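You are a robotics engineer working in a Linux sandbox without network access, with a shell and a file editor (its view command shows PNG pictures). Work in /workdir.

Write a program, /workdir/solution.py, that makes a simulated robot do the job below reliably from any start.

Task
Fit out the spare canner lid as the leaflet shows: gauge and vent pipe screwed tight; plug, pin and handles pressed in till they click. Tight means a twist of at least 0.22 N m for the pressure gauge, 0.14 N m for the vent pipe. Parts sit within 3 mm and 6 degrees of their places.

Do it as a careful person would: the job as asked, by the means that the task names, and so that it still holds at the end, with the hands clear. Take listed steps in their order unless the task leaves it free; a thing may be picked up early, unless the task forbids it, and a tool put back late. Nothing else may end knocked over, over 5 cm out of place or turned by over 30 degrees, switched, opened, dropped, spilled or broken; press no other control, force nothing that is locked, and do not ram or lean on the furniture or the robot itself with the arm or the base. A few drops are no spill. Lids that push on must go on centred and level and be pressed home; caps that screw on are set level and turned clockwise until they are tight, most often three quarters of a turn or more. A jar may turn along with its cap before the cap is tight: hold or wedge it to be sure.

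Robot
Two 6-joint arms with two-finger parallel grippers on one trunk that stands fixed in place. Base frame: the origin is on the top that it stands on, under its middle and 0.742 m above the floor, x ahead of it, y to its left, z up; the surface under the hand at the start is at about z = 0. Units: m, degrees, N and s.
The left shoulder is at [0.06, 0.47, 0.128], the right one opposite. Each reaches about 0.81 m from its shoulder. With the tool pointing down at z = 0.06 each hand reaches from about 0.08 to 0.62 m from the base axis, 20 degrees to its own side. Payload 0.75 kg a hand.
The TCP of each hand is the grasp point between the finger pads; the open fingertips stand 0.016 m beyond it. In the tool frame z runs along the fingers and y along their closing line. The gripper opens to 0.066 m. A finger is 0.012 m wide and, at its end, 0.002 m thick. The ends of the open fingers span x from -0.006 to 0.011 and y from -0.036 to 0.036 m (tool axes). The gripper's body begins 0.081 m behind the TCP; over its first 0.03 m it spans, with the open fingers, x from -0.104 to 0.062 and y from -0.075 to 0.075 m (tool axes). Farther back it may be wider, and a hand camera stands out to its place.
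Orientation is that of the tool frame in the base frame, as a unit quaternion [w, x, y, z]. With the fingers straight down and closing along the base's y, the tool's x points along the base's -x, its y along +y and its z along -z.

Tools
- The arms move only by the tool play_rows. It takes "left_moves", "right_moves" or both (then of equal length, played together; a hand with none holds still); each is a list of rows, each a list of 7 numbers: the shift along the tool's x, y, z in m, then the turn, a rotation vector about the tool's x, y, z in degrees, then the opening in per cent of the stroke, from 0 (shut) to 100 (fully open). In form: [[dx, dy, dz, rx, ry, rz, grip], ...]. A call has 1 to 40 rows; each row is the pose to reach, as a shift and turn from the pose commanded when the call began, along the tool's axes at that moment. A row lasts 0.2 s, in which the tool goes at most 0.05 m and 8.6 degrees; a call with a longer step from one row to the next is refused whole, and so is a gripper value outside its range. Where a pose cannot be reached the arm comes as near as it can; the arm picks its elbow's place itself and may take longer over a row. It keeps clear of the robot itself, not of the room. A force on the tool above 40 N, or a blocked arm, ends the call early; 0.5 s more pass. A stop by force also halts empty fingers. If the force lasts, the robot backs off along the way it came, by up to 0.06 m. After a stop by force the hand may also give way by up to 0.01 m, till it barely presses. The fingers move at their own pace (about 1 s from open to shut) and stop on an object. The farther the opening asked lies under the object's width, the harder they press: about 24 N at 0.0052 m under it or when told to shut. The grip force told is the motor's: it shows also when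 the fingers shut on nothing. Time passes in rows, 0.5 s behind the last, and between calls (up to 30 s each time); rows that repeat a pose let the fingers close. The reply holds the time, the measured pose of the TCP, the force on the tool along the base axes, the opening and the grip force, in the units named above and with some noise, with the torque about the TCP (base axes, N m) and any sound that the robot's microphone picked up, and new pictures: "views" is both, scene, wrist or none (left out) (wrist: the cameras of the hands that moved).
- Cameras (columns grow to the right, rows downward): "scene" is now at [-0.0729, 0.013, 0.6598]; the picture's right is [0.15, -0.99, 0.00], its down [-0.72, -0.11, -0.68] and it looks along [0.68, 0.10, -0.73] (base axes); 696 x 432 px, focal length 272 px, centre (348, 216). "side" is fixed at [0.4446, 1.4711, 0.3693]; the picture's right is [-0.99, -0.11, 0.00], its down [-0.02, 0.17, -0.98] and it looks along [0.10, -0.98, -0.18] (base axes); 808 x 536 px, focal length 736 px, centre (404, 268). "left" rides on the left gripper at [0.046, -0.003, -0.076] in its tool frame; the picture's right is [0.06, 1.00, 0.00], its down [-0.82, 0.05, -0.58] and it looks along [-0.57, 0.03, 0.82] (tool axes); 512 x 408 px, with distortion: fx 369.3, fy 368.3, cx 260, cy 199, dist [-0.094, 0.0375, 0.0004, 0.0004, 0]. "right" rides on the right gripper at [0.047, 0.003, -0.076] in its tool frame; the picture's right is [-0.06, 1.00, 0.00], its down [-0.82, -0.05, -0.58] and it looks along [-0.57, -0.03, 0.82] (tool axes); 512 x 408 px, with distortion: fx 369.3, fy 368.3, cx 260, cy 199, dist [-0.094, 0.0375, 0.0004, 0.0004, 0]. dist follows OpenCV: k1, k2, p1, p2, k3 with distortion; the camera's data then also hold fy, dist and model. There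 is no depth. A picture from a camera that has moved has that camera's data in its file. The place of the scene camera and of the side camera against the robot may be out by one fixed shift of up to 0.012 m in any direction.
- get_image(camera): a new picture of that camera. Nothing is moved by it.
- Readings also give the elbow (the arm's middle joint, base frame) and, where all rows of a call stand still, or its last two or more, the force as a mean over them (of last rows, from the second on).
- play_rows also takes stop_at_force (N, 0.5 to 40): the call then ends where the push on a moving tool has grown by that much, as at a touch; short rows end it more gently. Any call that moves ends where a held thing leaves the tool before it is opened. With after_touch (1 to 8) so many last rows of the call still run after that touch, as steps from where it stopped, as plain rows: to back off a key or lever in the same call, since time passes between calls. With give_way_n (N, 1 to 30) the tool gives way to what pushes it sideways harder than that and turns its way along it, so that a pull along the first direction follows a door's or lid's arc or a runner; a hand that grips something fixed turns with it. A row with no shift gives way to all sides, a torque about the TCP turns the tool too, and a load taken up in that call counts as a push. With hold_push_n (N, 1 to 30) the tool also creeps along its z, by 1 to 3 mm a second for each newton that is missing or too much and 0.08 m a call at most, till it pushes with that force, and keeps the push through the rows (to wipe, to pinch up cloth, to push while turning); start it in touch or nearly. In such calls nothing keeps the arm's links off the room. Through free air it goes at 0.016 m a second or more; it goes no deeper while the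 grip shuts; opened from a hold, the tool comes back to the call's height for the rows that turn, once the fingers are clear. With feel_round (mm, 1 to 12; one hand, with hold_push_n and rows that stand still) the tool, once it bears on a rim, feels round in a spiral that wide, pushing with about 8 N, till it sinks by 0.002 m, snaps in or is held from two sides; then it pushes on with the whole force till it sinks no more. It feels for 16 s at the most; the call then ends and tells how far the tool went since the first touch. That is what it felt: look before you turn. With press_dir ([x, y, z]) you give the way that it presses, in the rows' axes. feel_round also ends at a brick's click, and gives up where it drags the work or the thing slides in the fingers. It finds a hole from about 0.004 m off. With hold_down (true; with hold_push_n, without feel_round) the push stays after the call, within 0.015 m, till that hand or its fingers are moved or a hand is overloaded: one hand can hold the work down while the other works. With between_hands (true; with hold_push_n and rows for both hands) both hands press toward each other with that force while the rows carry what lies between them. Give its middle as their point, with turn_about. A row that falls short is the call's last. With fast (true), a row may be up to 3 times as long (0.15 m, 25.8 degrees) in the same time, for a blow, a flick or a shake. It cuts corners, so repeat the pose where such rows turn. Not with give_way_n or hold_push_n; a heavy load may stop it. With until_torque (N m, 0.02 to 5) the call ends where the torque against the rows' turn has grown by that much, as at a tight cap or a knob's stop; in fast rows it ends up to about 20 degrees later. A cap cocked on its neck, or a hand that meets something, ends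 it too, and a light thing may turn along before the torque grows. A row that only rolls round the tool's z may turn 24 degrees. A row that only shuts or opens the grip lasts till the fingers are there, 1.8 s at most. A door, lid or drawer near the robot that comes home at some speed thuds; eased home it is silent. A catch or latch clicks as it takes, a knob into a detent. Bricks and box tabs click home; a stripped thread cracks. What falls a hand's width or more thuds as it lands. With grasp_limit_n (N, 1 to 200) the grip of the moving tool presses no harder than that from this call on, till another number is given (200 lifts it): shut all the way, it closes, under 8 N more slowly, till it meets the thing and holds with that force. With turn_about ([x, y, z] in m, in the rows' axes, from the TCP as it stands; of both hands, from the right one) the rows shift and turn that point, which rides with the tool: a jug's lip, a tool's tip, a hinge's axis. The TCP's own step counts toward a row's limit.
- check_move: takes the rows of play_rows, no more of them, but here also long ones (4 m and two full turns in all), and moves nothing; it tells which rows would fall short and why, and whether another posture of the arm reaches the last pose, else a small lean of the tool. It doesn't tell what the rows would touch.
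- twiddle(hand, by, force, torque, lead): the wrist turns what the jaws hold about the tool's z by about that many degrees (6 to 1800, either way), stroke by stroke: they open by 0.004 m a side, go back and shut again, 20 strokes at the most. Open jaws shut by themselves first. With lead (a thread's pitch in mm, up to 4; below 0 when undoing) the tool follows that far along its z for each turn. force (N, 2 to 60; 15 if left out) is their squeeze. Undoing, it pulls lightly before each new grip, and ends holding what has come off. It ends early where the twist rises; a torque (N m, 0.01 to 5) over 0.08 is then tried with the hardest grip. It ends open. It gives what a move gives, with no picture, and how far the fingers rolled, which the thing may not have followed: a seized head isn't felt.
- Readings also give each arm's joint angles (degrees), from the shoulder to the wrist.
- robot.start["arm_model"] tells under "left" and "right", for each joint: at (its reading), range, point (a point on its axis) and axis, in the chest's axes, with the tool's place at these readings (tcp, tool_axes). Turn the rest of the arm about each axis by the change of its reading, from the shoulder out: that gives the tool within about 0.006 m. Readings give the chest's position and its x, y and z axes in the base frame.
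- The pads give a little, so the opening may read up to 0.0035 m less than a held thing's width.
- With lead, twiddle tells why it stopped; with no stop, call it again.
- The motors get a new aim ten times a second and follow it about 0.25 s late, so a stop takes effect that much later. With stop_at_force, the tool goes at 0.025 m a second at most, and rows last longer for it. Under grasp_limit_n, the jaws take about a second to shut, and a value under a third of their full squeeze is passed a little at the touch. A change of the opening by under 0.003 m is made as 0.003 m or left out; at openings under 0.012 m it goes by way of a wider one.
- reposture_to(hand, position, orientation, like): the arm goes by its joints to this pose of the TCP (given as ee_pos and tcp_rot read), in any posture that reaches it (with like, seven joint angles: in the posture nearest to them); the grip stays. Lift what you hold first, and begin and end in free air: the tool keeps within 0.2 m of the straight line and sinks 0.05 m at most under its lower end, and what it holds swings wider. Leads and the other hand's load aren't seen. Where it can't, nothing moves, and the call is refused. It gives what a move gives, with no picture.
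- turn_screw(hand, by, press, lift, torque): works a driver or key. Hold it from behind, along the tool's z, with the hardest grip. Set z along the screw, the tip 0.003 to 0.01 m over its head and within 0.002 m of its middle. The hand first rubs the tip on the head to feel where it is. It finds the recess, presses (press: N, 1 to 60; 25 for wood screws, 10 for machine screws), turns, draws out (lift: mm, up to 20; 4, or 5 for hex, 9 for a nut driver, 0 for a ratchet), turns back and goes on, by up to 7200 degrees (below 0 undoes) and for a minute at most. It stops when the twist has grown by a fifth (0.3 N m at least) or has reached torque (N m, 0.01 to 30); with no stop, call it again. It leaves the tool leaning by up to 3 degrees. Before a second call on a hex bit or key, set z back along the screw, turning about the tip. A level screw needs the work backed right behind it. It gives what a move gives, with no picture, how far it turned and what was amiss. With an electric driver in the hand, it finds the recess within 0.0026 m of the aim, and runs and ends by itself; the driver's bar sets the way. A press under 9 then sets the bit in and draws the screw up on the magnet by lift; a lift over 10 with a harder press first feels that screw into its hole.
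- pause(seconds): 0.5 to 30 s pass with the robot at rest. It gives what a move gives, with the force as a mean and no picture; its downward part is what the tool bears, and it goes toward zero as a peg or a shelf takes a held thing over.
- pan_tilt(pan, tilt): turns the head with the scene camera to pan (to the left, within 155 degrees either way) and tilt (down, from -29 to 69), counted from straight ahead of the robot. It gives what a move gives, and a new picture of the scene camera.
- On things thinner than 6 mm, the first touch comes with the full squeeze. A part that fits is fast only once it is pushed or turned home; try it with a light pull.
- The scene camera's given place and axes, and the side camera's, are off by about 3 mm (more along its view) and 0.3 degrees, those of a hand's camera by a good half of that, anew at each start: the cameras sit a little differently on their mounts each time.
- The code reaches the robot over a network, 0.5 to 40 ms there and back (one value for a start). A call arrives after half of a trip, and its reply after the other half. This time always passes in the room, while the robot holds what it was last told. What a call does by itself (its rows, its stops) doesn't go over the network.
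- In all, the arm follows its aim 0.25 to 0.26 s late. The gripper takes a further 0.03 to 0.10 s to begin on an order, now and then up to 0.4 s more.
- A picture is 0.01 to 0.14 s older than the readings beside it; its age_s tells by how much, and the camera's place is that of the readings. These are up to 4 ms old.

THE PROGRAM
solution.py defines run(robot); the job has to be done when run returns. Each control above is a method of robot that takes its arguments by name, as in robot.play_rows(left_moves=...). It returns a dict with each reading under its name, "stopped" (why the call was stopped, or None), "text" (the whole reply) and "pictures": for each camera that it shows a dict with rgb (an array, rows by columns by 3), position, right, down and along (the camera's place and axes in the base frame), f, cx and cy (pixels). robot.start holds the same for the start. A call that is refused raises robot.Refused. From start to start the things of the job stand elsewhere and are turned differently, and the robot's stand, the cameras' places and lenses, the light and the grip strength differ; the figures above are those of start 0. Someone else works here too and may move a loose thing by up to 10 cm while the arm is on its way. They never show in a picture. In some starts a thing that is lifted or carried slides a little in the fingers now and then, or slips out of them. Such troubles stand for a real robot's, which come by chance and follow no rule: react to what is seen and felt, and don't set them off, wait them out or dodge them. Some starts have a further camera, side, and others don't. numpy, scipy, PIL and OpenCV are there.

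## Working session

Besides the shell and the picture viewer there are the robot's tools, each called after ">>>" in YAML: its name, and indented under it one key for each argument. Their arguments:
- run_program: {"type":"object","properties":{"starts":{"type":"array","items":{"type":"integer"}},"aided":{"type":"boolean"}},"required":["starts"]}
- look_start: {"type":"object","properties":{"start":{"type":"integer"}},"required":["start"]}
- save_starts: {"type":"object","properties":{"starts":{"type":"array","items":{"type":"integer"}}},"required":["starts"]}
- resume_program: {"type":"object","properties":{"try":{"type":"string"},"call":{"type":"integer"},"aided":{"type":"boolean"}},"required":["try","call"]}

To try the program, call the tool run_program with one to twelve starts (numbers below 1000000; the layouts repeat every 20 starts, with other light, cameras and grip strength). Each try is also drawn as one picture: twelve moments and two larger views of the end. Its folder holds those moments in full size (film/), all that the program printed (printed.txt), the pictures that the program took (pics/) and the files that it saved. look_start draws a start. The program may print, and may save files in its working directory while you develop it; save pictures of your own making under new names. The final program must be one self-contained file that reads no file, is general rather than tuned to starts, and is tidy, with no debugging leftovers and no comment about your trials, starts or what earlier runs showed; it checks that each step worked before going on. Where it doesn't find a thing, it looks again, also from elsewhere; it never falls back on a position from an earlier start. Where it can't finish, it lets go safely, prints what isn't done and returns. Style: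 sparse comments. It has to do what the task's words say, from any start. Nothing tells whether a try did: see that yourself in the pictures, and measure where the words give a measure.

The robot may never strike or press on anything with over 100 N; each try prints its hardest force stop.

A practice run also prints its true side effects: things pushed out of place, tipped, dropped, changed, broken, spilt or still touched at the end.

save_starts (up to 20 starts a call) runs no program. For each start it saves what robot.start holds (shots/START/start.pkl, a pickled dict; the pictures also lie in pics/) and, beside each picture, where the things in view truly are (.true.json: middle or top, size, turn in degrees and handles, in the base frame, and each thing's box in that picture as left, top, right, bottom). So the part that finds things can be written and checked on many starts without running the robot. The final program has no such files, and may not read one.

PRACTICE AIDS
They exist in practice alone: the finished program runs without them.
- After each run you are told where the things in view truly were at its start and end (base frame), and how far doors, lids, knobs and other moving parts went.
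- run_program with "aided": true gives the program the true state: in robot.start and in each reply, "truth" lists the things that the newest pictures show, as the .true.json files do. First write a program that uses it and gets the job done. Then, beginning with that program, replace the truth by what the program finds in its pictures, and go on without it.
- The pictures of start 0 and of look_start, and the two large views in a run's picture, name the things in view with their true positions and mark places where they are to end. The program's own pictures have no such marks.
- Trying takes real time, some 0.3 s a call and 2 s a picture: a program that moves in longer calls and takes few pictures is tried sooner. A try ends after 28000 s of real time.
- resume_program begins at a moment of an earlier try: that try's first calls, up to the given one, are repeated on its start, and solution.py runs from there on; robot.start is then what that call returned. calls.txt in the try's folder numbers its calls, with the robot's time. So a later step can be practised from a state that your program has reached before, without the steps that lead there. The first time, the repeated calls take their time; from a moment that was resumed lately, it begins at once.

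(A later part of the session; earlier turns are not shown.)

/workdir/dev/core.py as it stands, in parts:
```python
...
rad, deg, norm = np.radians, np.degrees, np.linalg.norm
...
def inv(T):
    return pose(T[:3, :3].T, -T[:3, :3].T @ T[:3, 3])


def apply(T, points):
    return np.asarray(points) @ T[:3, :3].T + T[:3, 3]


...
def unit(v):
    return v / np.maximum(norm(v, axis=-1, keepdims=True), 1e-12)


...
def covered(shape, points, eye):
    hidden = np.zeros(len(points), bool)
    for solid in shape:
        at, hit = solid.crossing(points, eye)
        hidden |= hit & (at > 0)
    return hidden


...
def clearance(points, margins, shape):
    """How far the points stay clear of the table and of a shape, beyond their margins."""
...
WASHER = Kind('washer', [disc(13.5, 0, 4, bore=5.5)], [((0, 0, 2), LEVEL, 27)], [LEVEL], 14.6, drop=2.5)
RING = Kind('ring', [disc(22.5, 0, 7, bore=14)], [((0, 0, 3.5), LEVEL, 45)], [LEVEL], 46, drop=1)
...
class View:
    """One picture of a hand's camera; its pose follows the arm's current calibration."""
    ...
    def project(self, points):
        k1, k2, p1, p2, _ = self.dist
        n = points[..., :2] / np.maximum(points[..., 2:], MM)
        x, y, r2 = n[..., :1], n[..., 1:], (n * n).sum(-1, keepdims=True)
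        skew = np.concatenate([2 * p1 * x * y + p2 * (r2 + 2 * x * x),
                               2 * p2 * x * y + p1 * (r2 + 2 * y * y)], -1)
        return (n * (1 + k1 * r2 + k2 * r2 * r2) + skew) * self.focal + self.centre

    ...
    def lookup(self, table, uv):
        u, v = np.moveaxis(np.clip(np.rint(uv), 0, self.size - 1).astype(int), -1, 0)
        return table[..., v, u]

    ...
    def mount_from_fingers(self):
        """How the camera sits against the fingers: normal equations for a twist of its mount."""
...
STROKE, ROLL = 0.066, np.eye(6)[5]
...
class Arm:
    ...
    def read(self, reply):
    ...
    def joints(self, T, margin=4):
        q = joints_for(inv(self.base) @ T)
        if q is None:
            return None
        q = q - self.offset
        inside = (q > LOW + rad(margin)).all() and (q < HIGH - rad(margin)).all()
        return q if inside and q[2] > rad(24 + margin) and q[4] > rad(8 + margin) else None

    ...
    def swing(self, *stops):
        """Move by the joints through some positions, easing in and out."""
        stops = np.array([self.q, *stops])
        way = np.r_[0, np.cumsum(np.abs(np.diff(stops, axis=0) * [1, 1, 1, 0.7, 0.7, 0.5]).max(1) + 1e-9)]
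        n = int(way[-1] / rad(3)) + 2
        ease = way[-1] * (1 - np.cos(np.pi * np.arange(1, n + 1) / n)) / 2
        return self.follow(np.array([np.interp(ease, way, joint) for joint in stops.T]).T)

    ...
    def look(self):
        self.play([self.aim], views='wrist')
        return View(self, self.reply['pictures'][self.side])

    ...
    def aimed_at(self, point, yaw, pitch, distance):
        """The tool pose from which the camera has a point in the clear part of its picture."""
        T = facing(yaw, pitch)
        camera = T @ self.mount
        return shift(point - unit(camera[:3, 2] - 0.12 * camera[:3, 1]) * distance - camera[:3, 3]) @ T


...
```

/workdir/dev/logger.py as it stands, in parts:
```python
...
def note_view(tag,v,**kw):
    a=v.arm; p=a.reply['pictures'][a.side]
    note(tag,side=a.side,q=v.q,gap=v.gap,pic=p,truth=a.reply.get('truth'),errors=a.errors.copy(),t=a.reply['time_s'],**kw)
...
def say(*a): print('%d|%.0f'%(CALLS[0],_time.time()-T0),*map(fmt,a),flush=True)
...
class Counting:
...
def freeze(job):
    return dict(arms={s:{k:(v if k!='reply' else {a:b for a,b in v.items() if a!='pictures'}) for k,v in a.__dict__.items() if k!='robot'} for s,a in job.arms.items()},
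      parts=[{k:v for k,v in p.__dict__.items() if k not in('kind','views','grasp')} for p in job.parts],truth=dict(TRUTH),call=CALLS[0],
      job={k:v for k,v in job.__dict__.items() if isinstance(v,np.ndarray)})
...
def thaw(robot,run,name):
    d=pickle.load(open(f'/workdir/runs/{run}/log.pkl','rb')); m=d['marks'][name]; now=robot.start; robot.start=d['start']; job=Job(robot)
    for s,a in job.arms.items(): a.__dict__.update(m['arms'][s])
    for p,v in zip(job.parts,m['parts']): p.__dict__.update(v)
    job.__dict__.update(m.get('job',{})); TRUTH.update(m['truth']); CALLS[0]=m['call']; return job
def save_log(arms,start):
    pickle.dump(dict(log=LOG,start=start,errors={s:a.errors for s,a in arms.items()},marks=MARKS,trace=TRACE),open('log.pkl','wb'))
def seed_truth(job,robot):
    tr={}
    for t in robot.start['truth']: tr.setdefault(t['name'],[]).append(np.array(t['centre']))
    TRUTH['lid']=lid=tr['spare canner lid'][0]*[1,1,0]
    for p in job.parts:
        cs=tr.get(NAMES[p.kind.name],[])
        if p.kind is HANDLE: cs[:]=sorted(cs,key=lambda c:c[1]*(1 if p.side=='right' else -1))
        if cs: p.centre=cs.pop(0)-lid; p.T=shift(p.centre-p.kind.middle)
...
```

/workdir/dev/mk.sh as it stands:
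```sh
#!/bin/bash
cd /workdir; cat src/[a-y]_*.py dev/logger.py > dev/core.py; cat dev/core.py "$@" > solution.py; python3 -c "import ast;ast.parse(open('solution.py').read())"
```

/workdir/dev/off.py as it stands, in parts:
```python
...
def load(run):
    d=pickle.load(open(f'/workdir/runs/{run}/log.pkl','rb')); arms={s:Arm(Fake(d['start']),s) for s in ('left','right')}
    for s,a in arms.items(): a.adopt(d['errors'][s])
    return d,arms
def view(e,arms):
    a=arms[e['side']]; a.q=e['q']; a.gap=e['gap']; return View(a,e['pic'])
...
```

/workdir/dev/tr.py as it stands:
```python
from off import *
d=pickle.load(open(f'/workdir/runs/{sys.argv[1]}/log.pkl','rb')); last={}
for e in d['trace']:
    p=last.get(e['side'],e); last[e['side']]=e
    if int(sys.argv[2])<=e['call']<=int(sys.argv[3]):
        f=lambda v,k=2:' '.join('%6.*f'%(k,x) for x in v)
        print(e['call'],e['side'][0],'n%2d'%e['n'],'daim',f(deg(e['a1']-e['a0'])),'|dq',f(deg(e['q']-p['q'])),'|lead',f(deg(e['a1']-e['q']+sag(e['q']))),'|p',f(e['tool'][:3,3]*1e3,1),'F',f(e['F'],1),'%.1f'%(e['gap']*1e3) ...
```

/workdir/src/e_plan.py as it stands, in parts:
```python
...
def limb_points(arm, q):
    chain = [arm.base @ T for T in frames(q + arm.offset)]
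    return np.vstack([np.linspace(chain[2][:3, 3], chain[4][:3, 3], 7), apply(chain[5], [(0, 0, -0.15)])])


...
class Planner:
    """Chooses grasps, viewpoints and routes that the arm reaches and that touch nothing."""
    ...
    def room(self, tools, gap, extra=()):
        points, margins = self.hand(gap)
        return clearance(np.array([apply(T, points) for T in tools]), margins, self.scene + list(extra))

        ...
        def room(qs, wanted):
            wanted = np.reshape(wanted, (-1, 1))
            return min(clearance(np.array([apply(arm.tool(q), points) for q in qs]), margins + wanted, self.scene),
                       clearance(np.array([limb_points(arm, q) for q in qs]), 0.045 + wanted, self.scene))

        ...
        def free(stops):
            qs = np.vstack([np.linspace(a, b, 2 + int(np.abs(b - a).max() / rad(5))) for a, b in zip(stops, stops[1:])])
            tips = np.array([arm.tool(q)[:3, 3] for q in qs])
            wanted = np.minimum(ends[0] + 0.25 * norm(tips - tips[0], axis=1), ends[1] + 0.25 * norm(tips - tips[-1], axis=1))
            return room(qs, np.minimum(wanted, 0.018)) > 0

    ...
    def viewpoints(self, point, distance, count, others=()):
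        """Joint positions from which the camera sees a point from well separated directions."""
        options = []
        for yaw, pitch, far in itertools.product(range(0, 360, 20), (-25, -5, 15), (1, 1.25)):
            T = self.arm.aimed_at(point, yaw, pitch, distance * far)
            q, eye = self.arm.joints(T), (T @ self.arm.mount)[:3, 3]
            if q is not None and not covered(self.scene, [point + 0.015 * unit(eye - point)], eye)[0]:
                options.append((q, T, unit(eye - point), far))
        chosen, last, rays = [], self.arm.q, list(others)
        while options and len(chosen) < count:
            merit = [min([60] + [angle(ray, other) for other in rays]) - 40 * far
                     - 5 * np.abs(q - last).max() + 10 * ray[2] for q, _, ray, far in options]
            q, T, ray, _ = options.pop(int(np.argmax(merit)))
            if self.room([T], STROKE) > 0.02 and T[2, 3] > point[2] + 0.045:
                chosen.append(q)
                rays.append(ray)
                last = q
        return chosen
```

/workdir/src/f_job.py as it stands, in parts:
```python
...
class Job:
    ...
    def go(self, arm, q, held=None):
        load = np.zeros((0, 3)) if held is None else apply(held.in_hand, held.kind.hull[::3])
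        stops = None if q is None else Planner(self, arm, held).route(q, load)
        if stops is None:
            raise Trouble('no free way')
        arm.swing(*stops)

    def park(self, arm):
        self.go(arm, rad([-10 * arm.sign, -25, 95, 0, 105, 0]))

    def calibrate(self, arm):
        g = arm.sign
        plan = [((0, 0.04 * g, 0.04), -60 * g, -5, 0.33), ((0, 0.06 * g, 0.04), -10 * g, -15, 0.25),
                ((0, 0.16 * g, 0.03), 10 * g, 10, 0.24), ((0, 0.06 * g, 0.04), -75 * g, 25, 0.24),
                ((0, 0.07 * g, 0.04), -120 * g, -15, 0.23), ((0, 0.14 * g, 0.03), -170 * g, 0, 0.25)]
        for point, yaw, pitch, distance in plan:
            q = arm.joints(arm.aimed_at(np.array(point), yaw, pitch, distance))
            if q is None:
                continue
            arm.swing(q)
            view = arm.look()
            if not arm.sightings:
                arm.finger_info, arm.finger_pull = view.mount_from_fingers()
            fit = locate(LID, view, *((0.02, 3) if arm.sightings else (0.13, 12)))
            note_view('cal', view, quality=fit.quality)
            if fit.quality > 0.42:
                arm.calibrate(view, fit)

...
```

```bash
cd /workdir; head -12 runs/030_start4/printed.txt | cut -c1-200; cd dev; python3 tr.py 030_start4 577 627 | cut -c1-250
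```

```text
583|181 0.71 true-est (0.27 -0.68 0.27) tilt 0/2.5 yaw 71.0
583|181 handle plan 0.27 (0, 0, 6, 180)
586|190 pre 0.62 0.66 [-0.6 -0.5 -0.4 -2.3 0.3 0.2] [-0.2 0.0 -0.3 -0.0 0.0 0.1]
592|196 grip True [0.4 0.4 0.2 -0.1 -0.0 -0.2] [0.4 0.5 0.5 -0.1 -0.0 -0.2] 29.30 30.00 32.10
594|201 held 0.79 251 [-1.8 0.5 -0.5 1.1 1.0 -0.4] 29.30 true-est (-0.74 0.33 0.51) tilt 0/1.3 yaw 71.0
596|207 held 0.75 248 [1.6 0.3 -1.0 6.2 -0.5 -0.0] 29.30 true-est (0.34 0.38 -0.51) tilt 1/5.7 yaw 90.0
596|207 lid 0.34 13 (-0.58 0.20 -0.07)
604|216 settled True [-0.3 -0.0 13.8 0.0 -0.4 0.2]
604|216      F (1.80 -3.60 -1.70) M (-0.02 -0.08 0.04) gap 29.0 grip 32.4 aim-q (0.04 -0.22 -0.39 -0.50 0.20 0.39)
604|216 MARK hover8
605|217   to 10.8 [0.4 0.5 11.0 0.2 -0.1 -0.2]
605|217      F (2.70 -3.60 3.60) M (-0.01 0.10 0.02) gap 29.0 grip 31.7 aim-q (-0.18 0.20 -0.02 0.04 0.17 -0.53)
577 r n17 daim -43.97 -33.96  -8.67   3.09  38.67 -51.30 |dq   0.00   0.00   0.00   0.00   0.00   0.00 |lead  -0.61  -1.03   0.26   0.62  -0.38  -0.89 |p  -14.0 -420.7  332.4 F   -0.5    1.7   -4.1 44.0 
578 l n13 daim -33.48  16.63  28.61 -16.74 -21.19 -36.58 |dq   0.00   0.00   0.00   0.00   0.00   0.00 |lead  -0.26   0.18   0.21  -0.35   0.03  -0.19 |p -115.0  282.7  130.6 F    1.1    0.8    2.7 35.6 
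579 l n 1 daim   0.00   0.00   0.00   0.00   0.00   0.00 |dq  -0.03  -0.06   0.06   0.01  -0.08  -0.09 |lead  -0.22   0.24   0.15  -0.36   0.12  -0.10 |p -115.1  282.7  130.5 F    1.8    0.6    2.0 35.6 views
580 l n19 daim -48.24 -17.46  17.16  34.20 -18.36 -59.24 |dq -48.25 -17.06  17.08  33.52 -17.86 -59.18 |lead  -0.21  -0.40   0.25   0.15  -0.31  -0.16 |p -187.6  284.8  107.0 F    2.2   -3.5    1.2 35.6 
581 l n 1 daim   0.00   0.00   0.00   0.00   0.00   0.00 |dq  -0.06   0.11  -0.04   0.04   0.11  -0.05 |lead  -0.16  -0.51   0.30   0.11  -0.42  -0.11 |p -187.6  284.9  107.0 F    0.9   -4.2    1.2 35.6 views
582 l n14 daim  26.70  29.52 -28.84 -12.88  12.79 -68.23 |dq  26.10  29.02 -27.63 -12.55  12.25 -68.26 |lead   0.45   0.42  -0.94  -0.15   0.04  -0.08 |p -102.1  217.8  103.4 F   -1.7    4.7   -0.7 35.6 
583 l n 1 daim   0.00   0.00   0.00   0.00   0.00   0.00 |dq   0.08  -0.05   0.02  -0.11  -0.08   0.05 |lead   0.37   0.47  -0.96  -0.04   0.12  -0.13 |p -102.0  217.7  103.5 F   -2.3    3.0   -0.7 35.6 views
584 l n 1 daim   0.00   0.00   0.00   0.00   0.00   0.00 |dq   0.02   0.29  -0.33   0.02   0.36   0.01 |lead   0.34   0.18  -0.63  -0.06  -0.24  -0.14 |p -101.6  217.3  103.6 F   -1.5    3.3   -0.3 65.6 grasp_limit_n
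585 l n23 daim   5.65 -18.89  24.95  -1.39 -19.86 125.48 |dq   5.57 -18.57  24.33  -1.12 -19.81 124.52 |lead   0.42  -0.43  -0.01  -0.33  -0.20   0.82 |p -114.1  284.8   77.6 F    1.7   -5.1    0.0 65.6 
586 l n 1 daim   0.00   0.00   0.00   0.00   0.00   0.00 |dq  -0.02  -0.03   0.03   0.06   0.01  -0.13 |lead   0.44  -0.41  -0.04  -0.39  -0.21   0.95 |p -114.1  285.0   77.6 F    2.0   -4.2    0.4 65.6 views
587 l n 1 daim   0.00   0.00   0.00   0.00   0.00   0.00 |dq   0.09   0.03   0.02  -0.08   0.09   0.68 |lead   0.35  -0.43  -0.06  -0.31  -0.30   0.27 |p -114.2  285.5   77.4 F    1.4   -3.2   -1.7 43.6 grasp_limit_n
588 l n 6 daim   0.35   5.91   3.28   0.45  -8.07  -1.08 |dq   0.20   5.18   2.96   0.64  -7.85  -0.96 |lead   0.50   0.34   0.23  -0.50  -0.52   0.14 |p -111.8  284.9   44.0 F    0.6   -0.9    2.7 43.6 
589 l n 5 daim   0.27   1.54   1.37  -0.73  -3.23   1.09 |dq   0.16   1.81   1.30  -0.43  -3.33  -0.06 |lead   0.61   0.08   0.29  -0.73  -0.42   1.29 |p -112.8  284.8   31.5 F   -1.1   -0.6    1.7 43.6 
590 l n 2 daim  -0.07  -1.20  -0.13   0.45   0.35   0.21 |dq   0.03  -0.69   0.14   0.14   0.13   0.65 |lead   0.52  -0.45   0.02  -0.43  -0.19   0.50 |p -112.5  285.3   33.7 F    0.6   -3.1   -1.8 43.6 
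591 l n 2 daim  -0.05   1.17  -0.09  -0.04  -0.32  -0.82 |dq   0.04   0.37   0.01  -0.03  -0.05  -0.42 |lead   0.43   0.35  -0.08  -0.44  -0.47   0.09 |p -112.7  285.8   32.2 F    0.3    0.8    1.2 43.6 
592 l n 2 daim   0.00   0.00   0.00   0.00   0.00   0.00 |dq   0.03   0.04   0.03   0.01  -0.08   0.03 |lead   0.39   0.31  -0.11  -0.44  -0.39   0.06 |p -112.6  285.9   31.9 F   -1.2   -0.3    1.9 29.3 grasp_limit_n
593 l n 9 daim  -0.06  -6.27  -3.99  -0.53   8.89   1.09 |dq   0.06  -5.56  -3.25  -0.71   8.69   0.91 |lead   0.27  -0.44  -0.81  -0.27  -0.20   0.24 |p -113.7  285.9   67.5 F   -0.8    0.2   -3.6 29.3 
594 l n 1 daim   0.00   0.00   0.00   0.00   0.00   0.00 |dq  -0.03  -0.02  -0.03   0.04  -0.00  -0.14 |lead   0.30  -0.42  -0.78  -0.31  -0.19   0.38 |p -113.6  285.7   67.7 F    0.4   -0.5   -4.0 29.3 views
595 l n15 daim   5.14  28.22 -36.01  -0.50   7.75 -13.85 |dq   4.92  27.89 -35.72  -0.49   7.47 -13.11 |lead   0.53   0.40  -1.04  -0.32   0.08  -0.37 |p   -1.0  160.9   76.8 F   -2.8    3.7   -0.6 29.3 
596 l n 1 daim   0.00   0.00   0.00   0.00   0.00   0.00 |dq  -0.02   0.04  -0.06   0.05   0.04  -0.01 |lead   0.55   0.36  -0.98  -0.37   0.03  -0.36 |p   -0.9  160.8   76.8 F   -3.1    3.2   -0.5 29.3 views
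597 l n 5 daim  -1.69   4.48  -3.61   3.59   4.12  -2.87 |dq  -0.91   4.35  -3.50   3.27   3.93  -2.81 |lead  -0.24   0.55  -1.09  -0.06   0.20  -0.42 |p    4.3  161.2   64.0 F   -3.4    6.6   -0.2 29.0 
598 l n 2 daim   0.07   0.27   0.13  -0.83  -0.36   0.93 |dq  -0.10   0.58  -0.26  -0.34   0.03   0.03 |lead  -0.07   0.24  -0.64  -0.55  -0.19   0.49 |p    3.2  159.6   61.0 F   -2.7    4.8   -0.4 29.0 
599 l n 2 daim   0.05  -0.17   0.09  -0.10   0.29   0.20 |dq   0.02  -0.03   0.04  -0.07  -0.10   0.04 |lead  -0.04   0.10  -0.59  -0.58   0.20   0.65 |p    3.2  159.4   61.0 F    0.2    1.4   -0.6 29.0 
600 l n 2 daim   0.03  -0.12   0.06  -0.07   0.14   0.19 |dq  -0.03  -0.00   0.01  -0.33   0.32   0.58 |lead   0.03  -0.01  -0.53  -0.32   0.02   0.26 |p    1.5  159.7   61.0 F   -0.6    2.2   -1.3 29.0 
601 l n 2 daim   0.02  -0.08   0.04   0.51  -0.32  -0.81 |dq   0.01   0.10  -0.17   0.04  -0.10   0.10 |lead   0.04  -0.20  -0.33   0.15  -0.19  -0.64 |p    2.3  158.8   61.0 F    0.5    0.9   -1.0 29.0 
602 l n 2 daim   0.02  -0.06   0.03   0.19   0.33  -0.34 |dq   0.02  -0.16   0.22   0.46  -0.20  -0.65 |lead   0.04  -0.10  -0.52  -0.12   0.33  -0.34 |p    3.4  160.0   61.2 F    1.0   -1.1   -1.2 29.0 
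603 l n 2 daim   0.01  -0.04   0.02  -0.47   0.05   0.68 |dq   0.00   0.02  -0.04  -0.10   0.08   0.05 |lead   0.05  -0.16  -0.46  -0.49   0.31   0.29 |p    3.1  159.9   61.2 F    2.0   -2.7   -1.1 29.0 
604 l n 2 daim   0.01  -0.03   0.01  -0.12  -0.03   0.16 |dq   0.01   0.03  -0.05  -0.10   0.08   0.06 |lead   0.04  -0.22  -0.39  -0.50   0.20   0.39 |p    2.9  159.8   61.2 F    1.8   -3.6   -1.7 29.0 
605 l n 3 daim  -0.45   0.42   0.98   0.74  -1.00  -0.95 |dq  -0.22  -0.01   0.60   0.20  -0.96  -0.03 |lead  -0.18   0.20  -0.02   0.04   0.17  -0.53 |p    2.0  159.3   58.4 F    2.7   -3.6    3.6 29.0 
606 l n 3 daim   0.00   0.44   0.24   0.02  -0.50  -0.05 |dq  -0.16   0.10   0.13   0.31  -0.41  -0.21 |lead  -0.02   0.54   0.09  -0.26   0.08  -0.36 |p    2.3  158.8   57.1 F    1.6   -2.6    1.5 29.0 
607 l n 3 daim   0.00   0.27   0.23   0.02  -0.50  -0.05 |dq  -0.02   0.37   0.17   0.09  -0.44  -0.11 |lead  -0.00   0.44   0.15  -0.33   0.02  -0.31 |p    2.4  158.8   53.7 F    1.3   -1.7    2.3 29.0 
608 l n 3 daim   0.00   0.27   0.23   0.02  -0.50  -0.05 |dq  -0.00   0.23   0.20   0.03  -0.44   0.06 |lead   0.00   0.48   0.17  -0.33  -0.04  -0.41 |p    2.4  158.8   51.1 F    1.6   -0.4    1.4 29.0 
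609 l n 2 daim   0.00   0.17   0.13   0.01  -0.30  -0.03 |dq  -0.02   0.11   0.14   0.12  -0.30  -0.10 |lead   0.03   0.54   0.17  -0.43  -0.04  -0.34 |p    2.6  158.8   49.7 F    2.2   -1.0    4.5 29.0 
610 l n 3 daim   0.03  -0.82  -0.52   0.08   0.17   0.47 |dq  -0.01  -0.02   0.01  -0.00   0.01  -0.01 |lead   0.07  -0.26  -0.35  -0.35   0.12   0.13 |p    2.5  158.8   49.8 F    2.2   -0.9   -0.4 29.0 
611 l n 2 daim   0.00   0.00   0.00   0.00   0.00   0.00 |dq   0.03  -0.04   0.01  -0.11   0.08   0.08 |lead   0.05  -0.23  -0.37  -0.25   0.03   0.06 |p    2.2  159.0   50.0 F    1.6    0.0   -1.2 44.0 grasp_limit_n
612 l n11 daim  -0.81  -3.64  -6.10  -0.48   8.92   0.61 |dq  -0.75  -2.81  -5.97  -0.48   9.12   0.17 |lead  -0.01  -1.07  -0.47  -0.25  -0.17   0.49 |p    0.2  151.5   98.8 F   -0.8    0.5   -2.6 44.0 
613 l n 1 daim   0.00   0.00   0.00   0.00   0.00   0.00 |dq  -0.04   0.01  -0.08   0.05   0.07  -0.03 |lead   0.03  -1.08  -0.39  -0.30  -0.24   0.51 |p    0.2  151.3   99.1 F    0.1    0.4   -3.4 44.0 views
614 l n 1 daim   0.00   0.00   0.00   0.00   0.00   0.00 |dq  -0.13  -0.42  -0.00   0.01  -0.31   0.08 |lead   0.16  -0.66  -0.39  -0.31   0.07   0.43 |p    0.2  149.7  102.0 F    1.5   -1.0   -0.4 0.0 grasp_limit_n
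615 l n 4 daim   4.07  -1.78   9.90  -4.86 -12.73   5.12 |dq   3.57  -1.74   9.13  -4.64 -12.35   4.82 |lead   0.66  -0.75   0.37  -0.50  -0.29   0.73 |p    3.3  161.0   69.2 F    1.9   -5.3   -1.0 0.0 
616 l n 2 daim  -0.07  -0.12  -0.13   0.05  -0.19   0.08 |dq   0.04  -0.10   0.09  -0.22  -0.42   0.71 |lead   0.55  -0.76   0.16  -0.23  -0.05   0.10 |p    3.6  159.9   69.5 F    3.1   -6.1   -0.8 0.0 
617 l n 2 daim  -0.05  -0.08  -0.09   0.40   0.26  -1.00 |dq  -0.00  -0.29   0.33   0.47  -0.06  -0.68 |lead   0.51  -0.56  -0.26  -0.31   0.28  -0.21 |p    3.9  162.0   69.9 F    2.3   -2.8   -0.7 0.0 
618 l n 2 daim  -0.03   0.17  -0.06  -0.50  -0.49   0.62 |dq  -0.01   0.07  -0.13  -0.49   0.25   0.22 |lead   0.49  -0.45  -0.20  -0.32  -0.46   0.19 |p    2.5  161.1   70.1 F    0.8   -1.3   -0.2 0.0 
619 l n 2 daim  -0.02   0.12  -0.04   0.46  -0.34  -0.61 |dq  -0.04  -0.09   0.13   0.60  -0.87  -0.45 |lead   0.51  -0.24  -0.37  -0.46   0.06   0.02 |p    5.1  160.2   70.1 F    0.2   -1.3   -0.3 0.0 
620 l n 2 daim  -0.02   0.08  -0.03  -0.49   0.38   0.71 |dq   0.11   0.03  -0.02  -0.63   0.40   0.30 |lead   0.39  -0.19  -0.38  -0.32   0.04   0.43 |p    3.4  160.5   70.0 F   -0.9   -0.5   -0.4 0.0 
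621 l n 2 daim  -0.01   0.06  -0.02   0.36  -0.30   0.13 |dq  -0.06   0.02  -0.09   0.23  -0.24   0.29 |lead   0.43  -0.15  -0.31  -0.19  -0.02   0.27 |p    4.4  159.7   70.2 F    0.2   -2.0   -0.2 0.0 
622 l n 2 daim  -0.01   0.04  -0.01  -0.04   0.38  -0.70 |dq   0.00  -0.02   0.02   0.14   0.34  -0.06 |lead   0.42  -0.09  -0.35  -0.36   0.02  -0.38 |p    4.0  161.0   70.2 F    0.4   -2.9   -0.1 0.0 
623 l n 2 daim  -0.01   0.03  -0.01  -0.33  -0.30  -0.13 |dq   0.02  -0.01  -0.01  -0.10   0.09  -0.51 |lead   0.40  -0.06  -0.35  -0.60  -0.37   0.00 |p    3.7  161.0   70.4 F   -1.4    0.5   -1.2 0.0 
624 l n 2 daim  -0.00   0.02  -0.01  -0.05  -0.16   0.80 |dq  -0.04   0.02   0.06  -0.22  -0.52   0.40 |lead   0.43  -0.06  -0.42  -0.43  -0.02   0.40 |p    3.8  159.3   69.9 F    0.7   -1.7    0.6 0.0 
625 l n 2 daim  -0.00   0.01  -0.01   0.46   0.36  -0.61 |dq   0.06  -0.04  -0.01   0.16   0.23  -0.01 |lead   0.37  -0.00  -0.41  -0.13   0.11  -0.20 |p    4.1  160.4   70.2 F   -0.7   -0.6    0.0 0.0 
626 l n 3 daim   0.00   0.00   0.00   0.00   0.00   0.00 |dq   0.02   0.09   0.21   0.23  -1.17  -0.21 |lead   0.35  -0.09  -0.63  -0.36   1.29   0.01 |p    6.5  158.8   68.7 F    1.1   -0.8    4.7 0.0 hold_push_n press_dir
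627 l n 3 daim   0.00   0.00   0.00   0.00   0.00   0.00 |dq  -0.03  -0.07   0.30  -0.05  -0.49  -0.01 |lead   0.39   0.09  -0.73  -0.21   0.50   0.07 |p    6.2  158.6   67.8 F   -2.2    3.3   14.8 0.0 hold_push_n press_dir
```

```bash
cd /workdir && for r in runs/009_* runs/005_*; do echo $r $(stat -c %y $r/solution.py | cut -c12-19) $(stat -c %y $r/printed.txt | cut -c12-19) $(stat -c %y $r/log.pkl | cut -c12-19) $(tail -1 $r/calls.txt | cut -c1-40); done; python3 - <<'E'
import json,numpy as np
short={'pressure gauge':'G','vent pipe':'V','regulator weight':'W','safety plug':'P','lock pin':'N','lid handle':'H','canner leaflet':'L'}
for s in range(20):
    ts=json.load(open(f'shots/{s}/pics/000_scene.true.json'))['things']
    lid=[np.array(t['centre']) for t in ts if t['name']=='spare canner lid'][0]*[1,1,0]
    print('%2d'%s,'%d,%d'%tuple(np.round(lid[:2]*1e3)),' '.join('%s(%d,%d,%d t%d y%d)'%(short[t['name']],*np.round((t['centre']-lid)*1e3),t['tilt'],t['yaw']) for k in short for t in ts if t['name']==k))
E
```

```text
runs/009_start0 20:27:14 20:29:45 20:29:45 139 209.0 s play_rows
runs/009_start4 20:27:13 20:32:44 20:35:15 357 648.4 s play_rows
runs/009_start8 20:27:14 20:32:55 20:35:05 373 653.2 s play_rows
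runs/005_start0 19:55:09 19:57:30 19:57:54 124 209.6 s play_rows
runs/005_start1 19:55:08 19:57:40 19:58:04 124 220.6 s play_rows
runs/005_start5 19:55:08 19:57:26 91 169.1 s play_rows
 0 345,-5 G(169,-268,23 t90 y-19) V(-149,303,26 t90 y-145) W(138,224,37 t0 y171) P(198,-185,10 t0 y-31) N(93,-398,7 t90 y-169) H(-47,245,23 t0 y-31) H(-119,-267,23 t0 y142) L(287,205,133 t0 y-91)
 1 245,-5 G(183,-232,20 t105 y81) V(-159,250,15 t85 y-151) W(58,384,25 t0 y18) P(32,-351,22 t0 y57) N(196,-123,8 t90 y53) H(-64,271,23 t0 y-131) H(-136,-337,23 t0 y-130) L(291,230,133 t0 y-89)
 2 245,-5 G(169,-378,19 t100 y54) V(136,380,14 t90 y158) W(108,303,37 t0 y14) P(122,-202,22 t0 y-97) N(207,-230,8 t90 y104) H(-142,278,23 t0 y131) H(-91,-334,23 t0 y-117) L(293,204,133 t0 y-90)
 3 245,-5 G(156,-334,23 t90 y-61) V(110,235,32 t0 y-90) W(145,328,37 t0 y-77) P(127,-268,22 t0 y1) N(-20,-394,8 t90 y-107) H(-148,235,23 t0 y99) H(-120,-263,23 t0 y-64) L(280,220,133 t0 y-90)
 4 295,-5 G(189,-167,19 t79 y-128) V(-188,128,10 t110 y-37) W(137,270,37 t0 y-94) P(147,-309,22 t0 y-146) N(26,-281,20 t90 y61) H(-115,286,23 t0 y71) H(-110,-331,23 t0 y-40) L(280,220,133 t0 y-90)
 5 295,45 G(181,-203,20 t103 y121) V(140,287,26 t85 y96) W(-86,347,37 t0 y-71) P(31,-348,22 t0 y-114) N(10,-295,20 t90 y12) H(-85,235,23 t0 y-134) H(-105,-304,23 t0 y93) L(287,182,133 t0 y-90)
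 6 345,-5 G(43,-381,18 t101 y48) V(-105,217,26 t90 y-98) W(-125,353,37 t0 y-127) P(158,-307,22 t0 y-156) N(52,-229,20 t90 y171) H(-90,260,23 t0 y-90) H(-56,-376,20 t11 y156) L(291,204,133 t0 y-91)
 7 345,-5 G(104,-372,20 t104 y-22) V(141,402,14 t90 y66) W(-69,261,37 t0 y103) P(164,-292,22 t0 y135) N(58,-202,20 t90 y-18) H(-172,313,19 t11 y-138) H(-166,-273,20 t11 y-119) L(282,232,133 t0 y-90)
 8 345,-5 G(196,-92,16 t82 y-32) V(-104,218,26 t85 y107) W(123,409,15 t101 y-157) P(187,-236,10 t0 y-45) N(132,-353,20 t90 y-141) H(-108,392,15 t90 y-135) H(-63,-374,20 t12 y176) L(291,237,133 t0 y-90)
 9 245,-5 G(112,-356,23 t90 y-118) V(83,348,26 t86 y-160) W(-53,381,31 t21 y173) P(9,-267,22 t0 y-38) N(154,-219,20 t90 y92) H(-67,259,23 t0 y46) H(-145,-246,23 t0 y57) L(280,220,133 t0 y-90)
10 345,-55 G(61,-268,23 t90 y-32) V(108,317,26 t90 y-171) W(-61,346,37 t0 y132) P(150,-328,22 t0 y-143) N(152,-217,20 t90 y-144) H(-156,226,22 t14 y67) H(-121,-310,23 t0 y57)
11 345,-5 G(178,-132,21 t105 y63) V(137,355,26 t90 y20) W(-101,407,15 t101 y-179) P(66,-396,10 t0 y-109) N(122,-405,7 t90 y-155) H(-90,260,23 t0 y-90) H(-145,-290,23 t0 y-180) L(280,220,133 t0 y-90)
12 345,-5 G(201,-149,11 t90 y33) V(-64,336,26 t90 y-65) W(129,355,37 t0 y16) P(200,-221,10 t0 y113) N(148,-400,7 t90 y-19) H(-160,264,21 t13 y-111) H(-80,-286,23 t0 y165) L(287,259,133 t0 y-90)
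13 345,-5 G(188,-94,18 t102 y82) V(-44,420,14 t88 y-116) W(140,283,37 t0 y-50) P(187,-303,9 t52 y-114) N(100,-345,20 t90 y-168) H(-64,264,23 t0 y-26) H(-47,-291,23 t0 y153) L(288,183,133 t0 y-90)
14 245,-5 G(48,-371,20 t89 y93) V(110,235,32 t0 y-90) W(-58,396,15 t101 y0) P(150,-258,22 t0 y-121) N(180,-239,13 t180 y-51) H(-147,281,23 t0 y-177) H(-125,-244,23 t0 y16) L(288,199,133 t0 y-88)
15 345,-5 G(61,-225,23 t90 y40) V(-78,350,26 t85 y133) W(141,381,31 t22 y63) P(50,-376,10 t0 y-144) N(91,-356,20 t90 y-92) H(106,272,23 t0 y-87) H(-162,-319,17 t32 y0) L(293,216,133 t0 y-90)
16 245,-5 G(129,-370,20 t98 y-64) V(137,397,14 t90 y-41) W(124,266,37 t0 y148) P(110,-226,22 t0 y111) N(75,-413,8 t90 y-11) H(-162,264,20 t18 y-159) H(-27,-277,23 t0 y-155) L(286,190,133 t0 y-92)
17 345,-5 G(57,-225,23 t90 y59) V(-105,322,26 t90 y-119) W(141,338,37 t0 y64) P(162,-216,22 t0 y81) N(3,-386,13 t180 y-79) H(55,396,11 t0 y-102) H(-37,-272,23 t0 y-115) L(285,188,133 t0 y-89)
18 245,-5 G(180,-112,21 t105 y74) V(-39,233,26 t85 y-153) W(99,404,15 t101 y-3) P(134,-409,10 t180 y-27) N(139,-248,20 t90 y19) H(-69,377,19 t14 y118) H(-59,-229,23 t0 y77) L(280,220,133 t0 y-90)
19 345,-5 G(210,-57,11 t90 y135) V(-128,322,26 t90 y67) W(95,359,37 t0 y-25) P(83,-391,10 t0 y105) N(155,-256,20 t90 y101) H(-47,309,23 t0 y-169) H(-51,-301,23 t0 y148) L(291,236,133 t0 y-90)stat: cannot statx 'runs/005_start5/log.pkl': No such file or directory
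```

```bash
cd /workdir && cat >> src/e_plan.py <<'E'
    def overviews(self, spots, turn):
        """Joint positions from which, between them, the camera sees these spots from above."""
        arm, sight, options = self.arm, self.arm.sight, []
        inner = cv2.erode(sight.free.astype(np.uint8), np.ones((37, 37), np.uint8)) > 0
        for spot, yaw, pitch in itertools.product(spots[::len(spots) // 30 + 1], range(turn, 360, 60), (-22, 5)):
            T = arm.aimed_at(spot, yaw, pitch, 0.29)
            q, camera = arm.joints(T), T @ arm.mount
            if q is not None and abs(q[5]) < rad(125):
                local, rays = apply(inv(camera), spots), camera[:3, 3] - spots
                shown = sight.lookup(inner, sight.project(local)) & (local[:, 2] > 0.1) & (norm(rays, axis=1) < 0.38)
                options.append((q, T, shown & (unit(rays)[:, 2] > 0.6) & ~covered(self.scene, spots, camera[:3, 3])))
        chosen, unseen = [], np.ones(len(spots), bool)
        while options:
            q, T, shown = options.pop(int(np.argmax([(option[2] & unseen).sum() for option in options])))
            if (shown & unseen).sum() < 3:
                break
            if self.room([T], STROKE) > 0.025 and clearance(limb_points(arm, q), 0.07, self.scene) > 0:
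                chosen.append(q)
                unseen &= ~shown
        return sorted(chosen, key=lambda q: -arm.sign * q[0])

E
python3 - <<'E'
s=open('/workdir/src/e_plan.py').read()
s=s.replace("        return chosen\n\n\n    def overviews","        return chosen\n\n    def overviews").rstrip('\n')+'\n\n\n'
open('/workdir/src/e_plan.py','w').write(s)
s=open('/workdir/src/f_job.py').read()
s=s.replace("""                arm.finger_info, arm.finger_pull = view.mount_from_fingers()
""","""                arm.sight, (arm.finger_info, arm.finger_pull) = view, view.mount_from_fingers()
""")
open('/workdir/src/f_job.py','w').write(s)
s=open('/workdir/dev/logger.py').read()
s=s.replace("if k!='robot'}","if k not in('robot','sight')}")
s=s.replace("    for s,a in job.arms.items(): a.__dict__.update(m['arms'][s])","    for s,a in job.arms.items(): a.sight=View(a,d['start']['pictures'][s]); a.__dict__.update(m['arms'][s])")
open('/workdir/dev/logger.py','w').write(s)
E
tail -32 src/e_plan.py | head -8
cat > dev/t14.py <<'E'
def run(robot):
    robot=Counting(robot); job=Job(robot)
    try: run2(robot,job)
    finally: save_log(job.arms,robot.start)
def run2(robot,job):
    seed_truth(job,robot); rng=np.random.default_rng(1)
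    for a in job.arms.values(): a.swing(rad([-10*a.sign,-25,95,0,105,0]))
    for a in job.arms.values():
        job.calibrate(a); say(a.side,len(a.sightings),a.errors*([1e3]*3+[57.3]*9+[1e3]*3+[57.3]*3))
        spots=np.array([(x,y*a.sign,.02) for x in np.arange(-.21,.25,.03) for y in np.arange(.03,.46,.03) if np.hypot(x,y)>.15 and (a.sign<0 or x<.18)])
        qs=Planner(job,a).overviews(spots,0); say('overviews',len(qs))
        for q in qs:
            try: job.go(a,q); note_view('survey',a.look())
            except Trouble as e: say(e)
        for k,p in enumerate(job.parts):
            if p.side!=a.side or p.kind in(WASHER,RING) or not hasattr(p,'centre'): continue
            c=p.centre+rng.normal(size=3)*.003
            for q in Planner(job,a,p).viewpoints(c,.15+p.kind.radius,3):
                try: job.go(a,q); note_view('close',a.look(),point=c,part=k,kind=p.kind.name)
                except Trouble as e: say(p.kind.name,e)
        job.park(a)
E
dev/mk.sh dev/t14.py
```

```text
        while options and len(chosen) < count:
            merit = [min([60] + [angle(ray, other) for other in rays]) - 40 * far
                     - 5 * np.abs(q - last).max() + 10 * ray[2] for q, _, ray, far in options]
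            q, T, ray, _ = options.pop(int(np.argmax(merit)))
            if self.room([T], STROKE) > 0.02 and T[2, 3] > point[2] + 0.045:
                chosen.append(q)
                rays.append(ray)
                last = q
```

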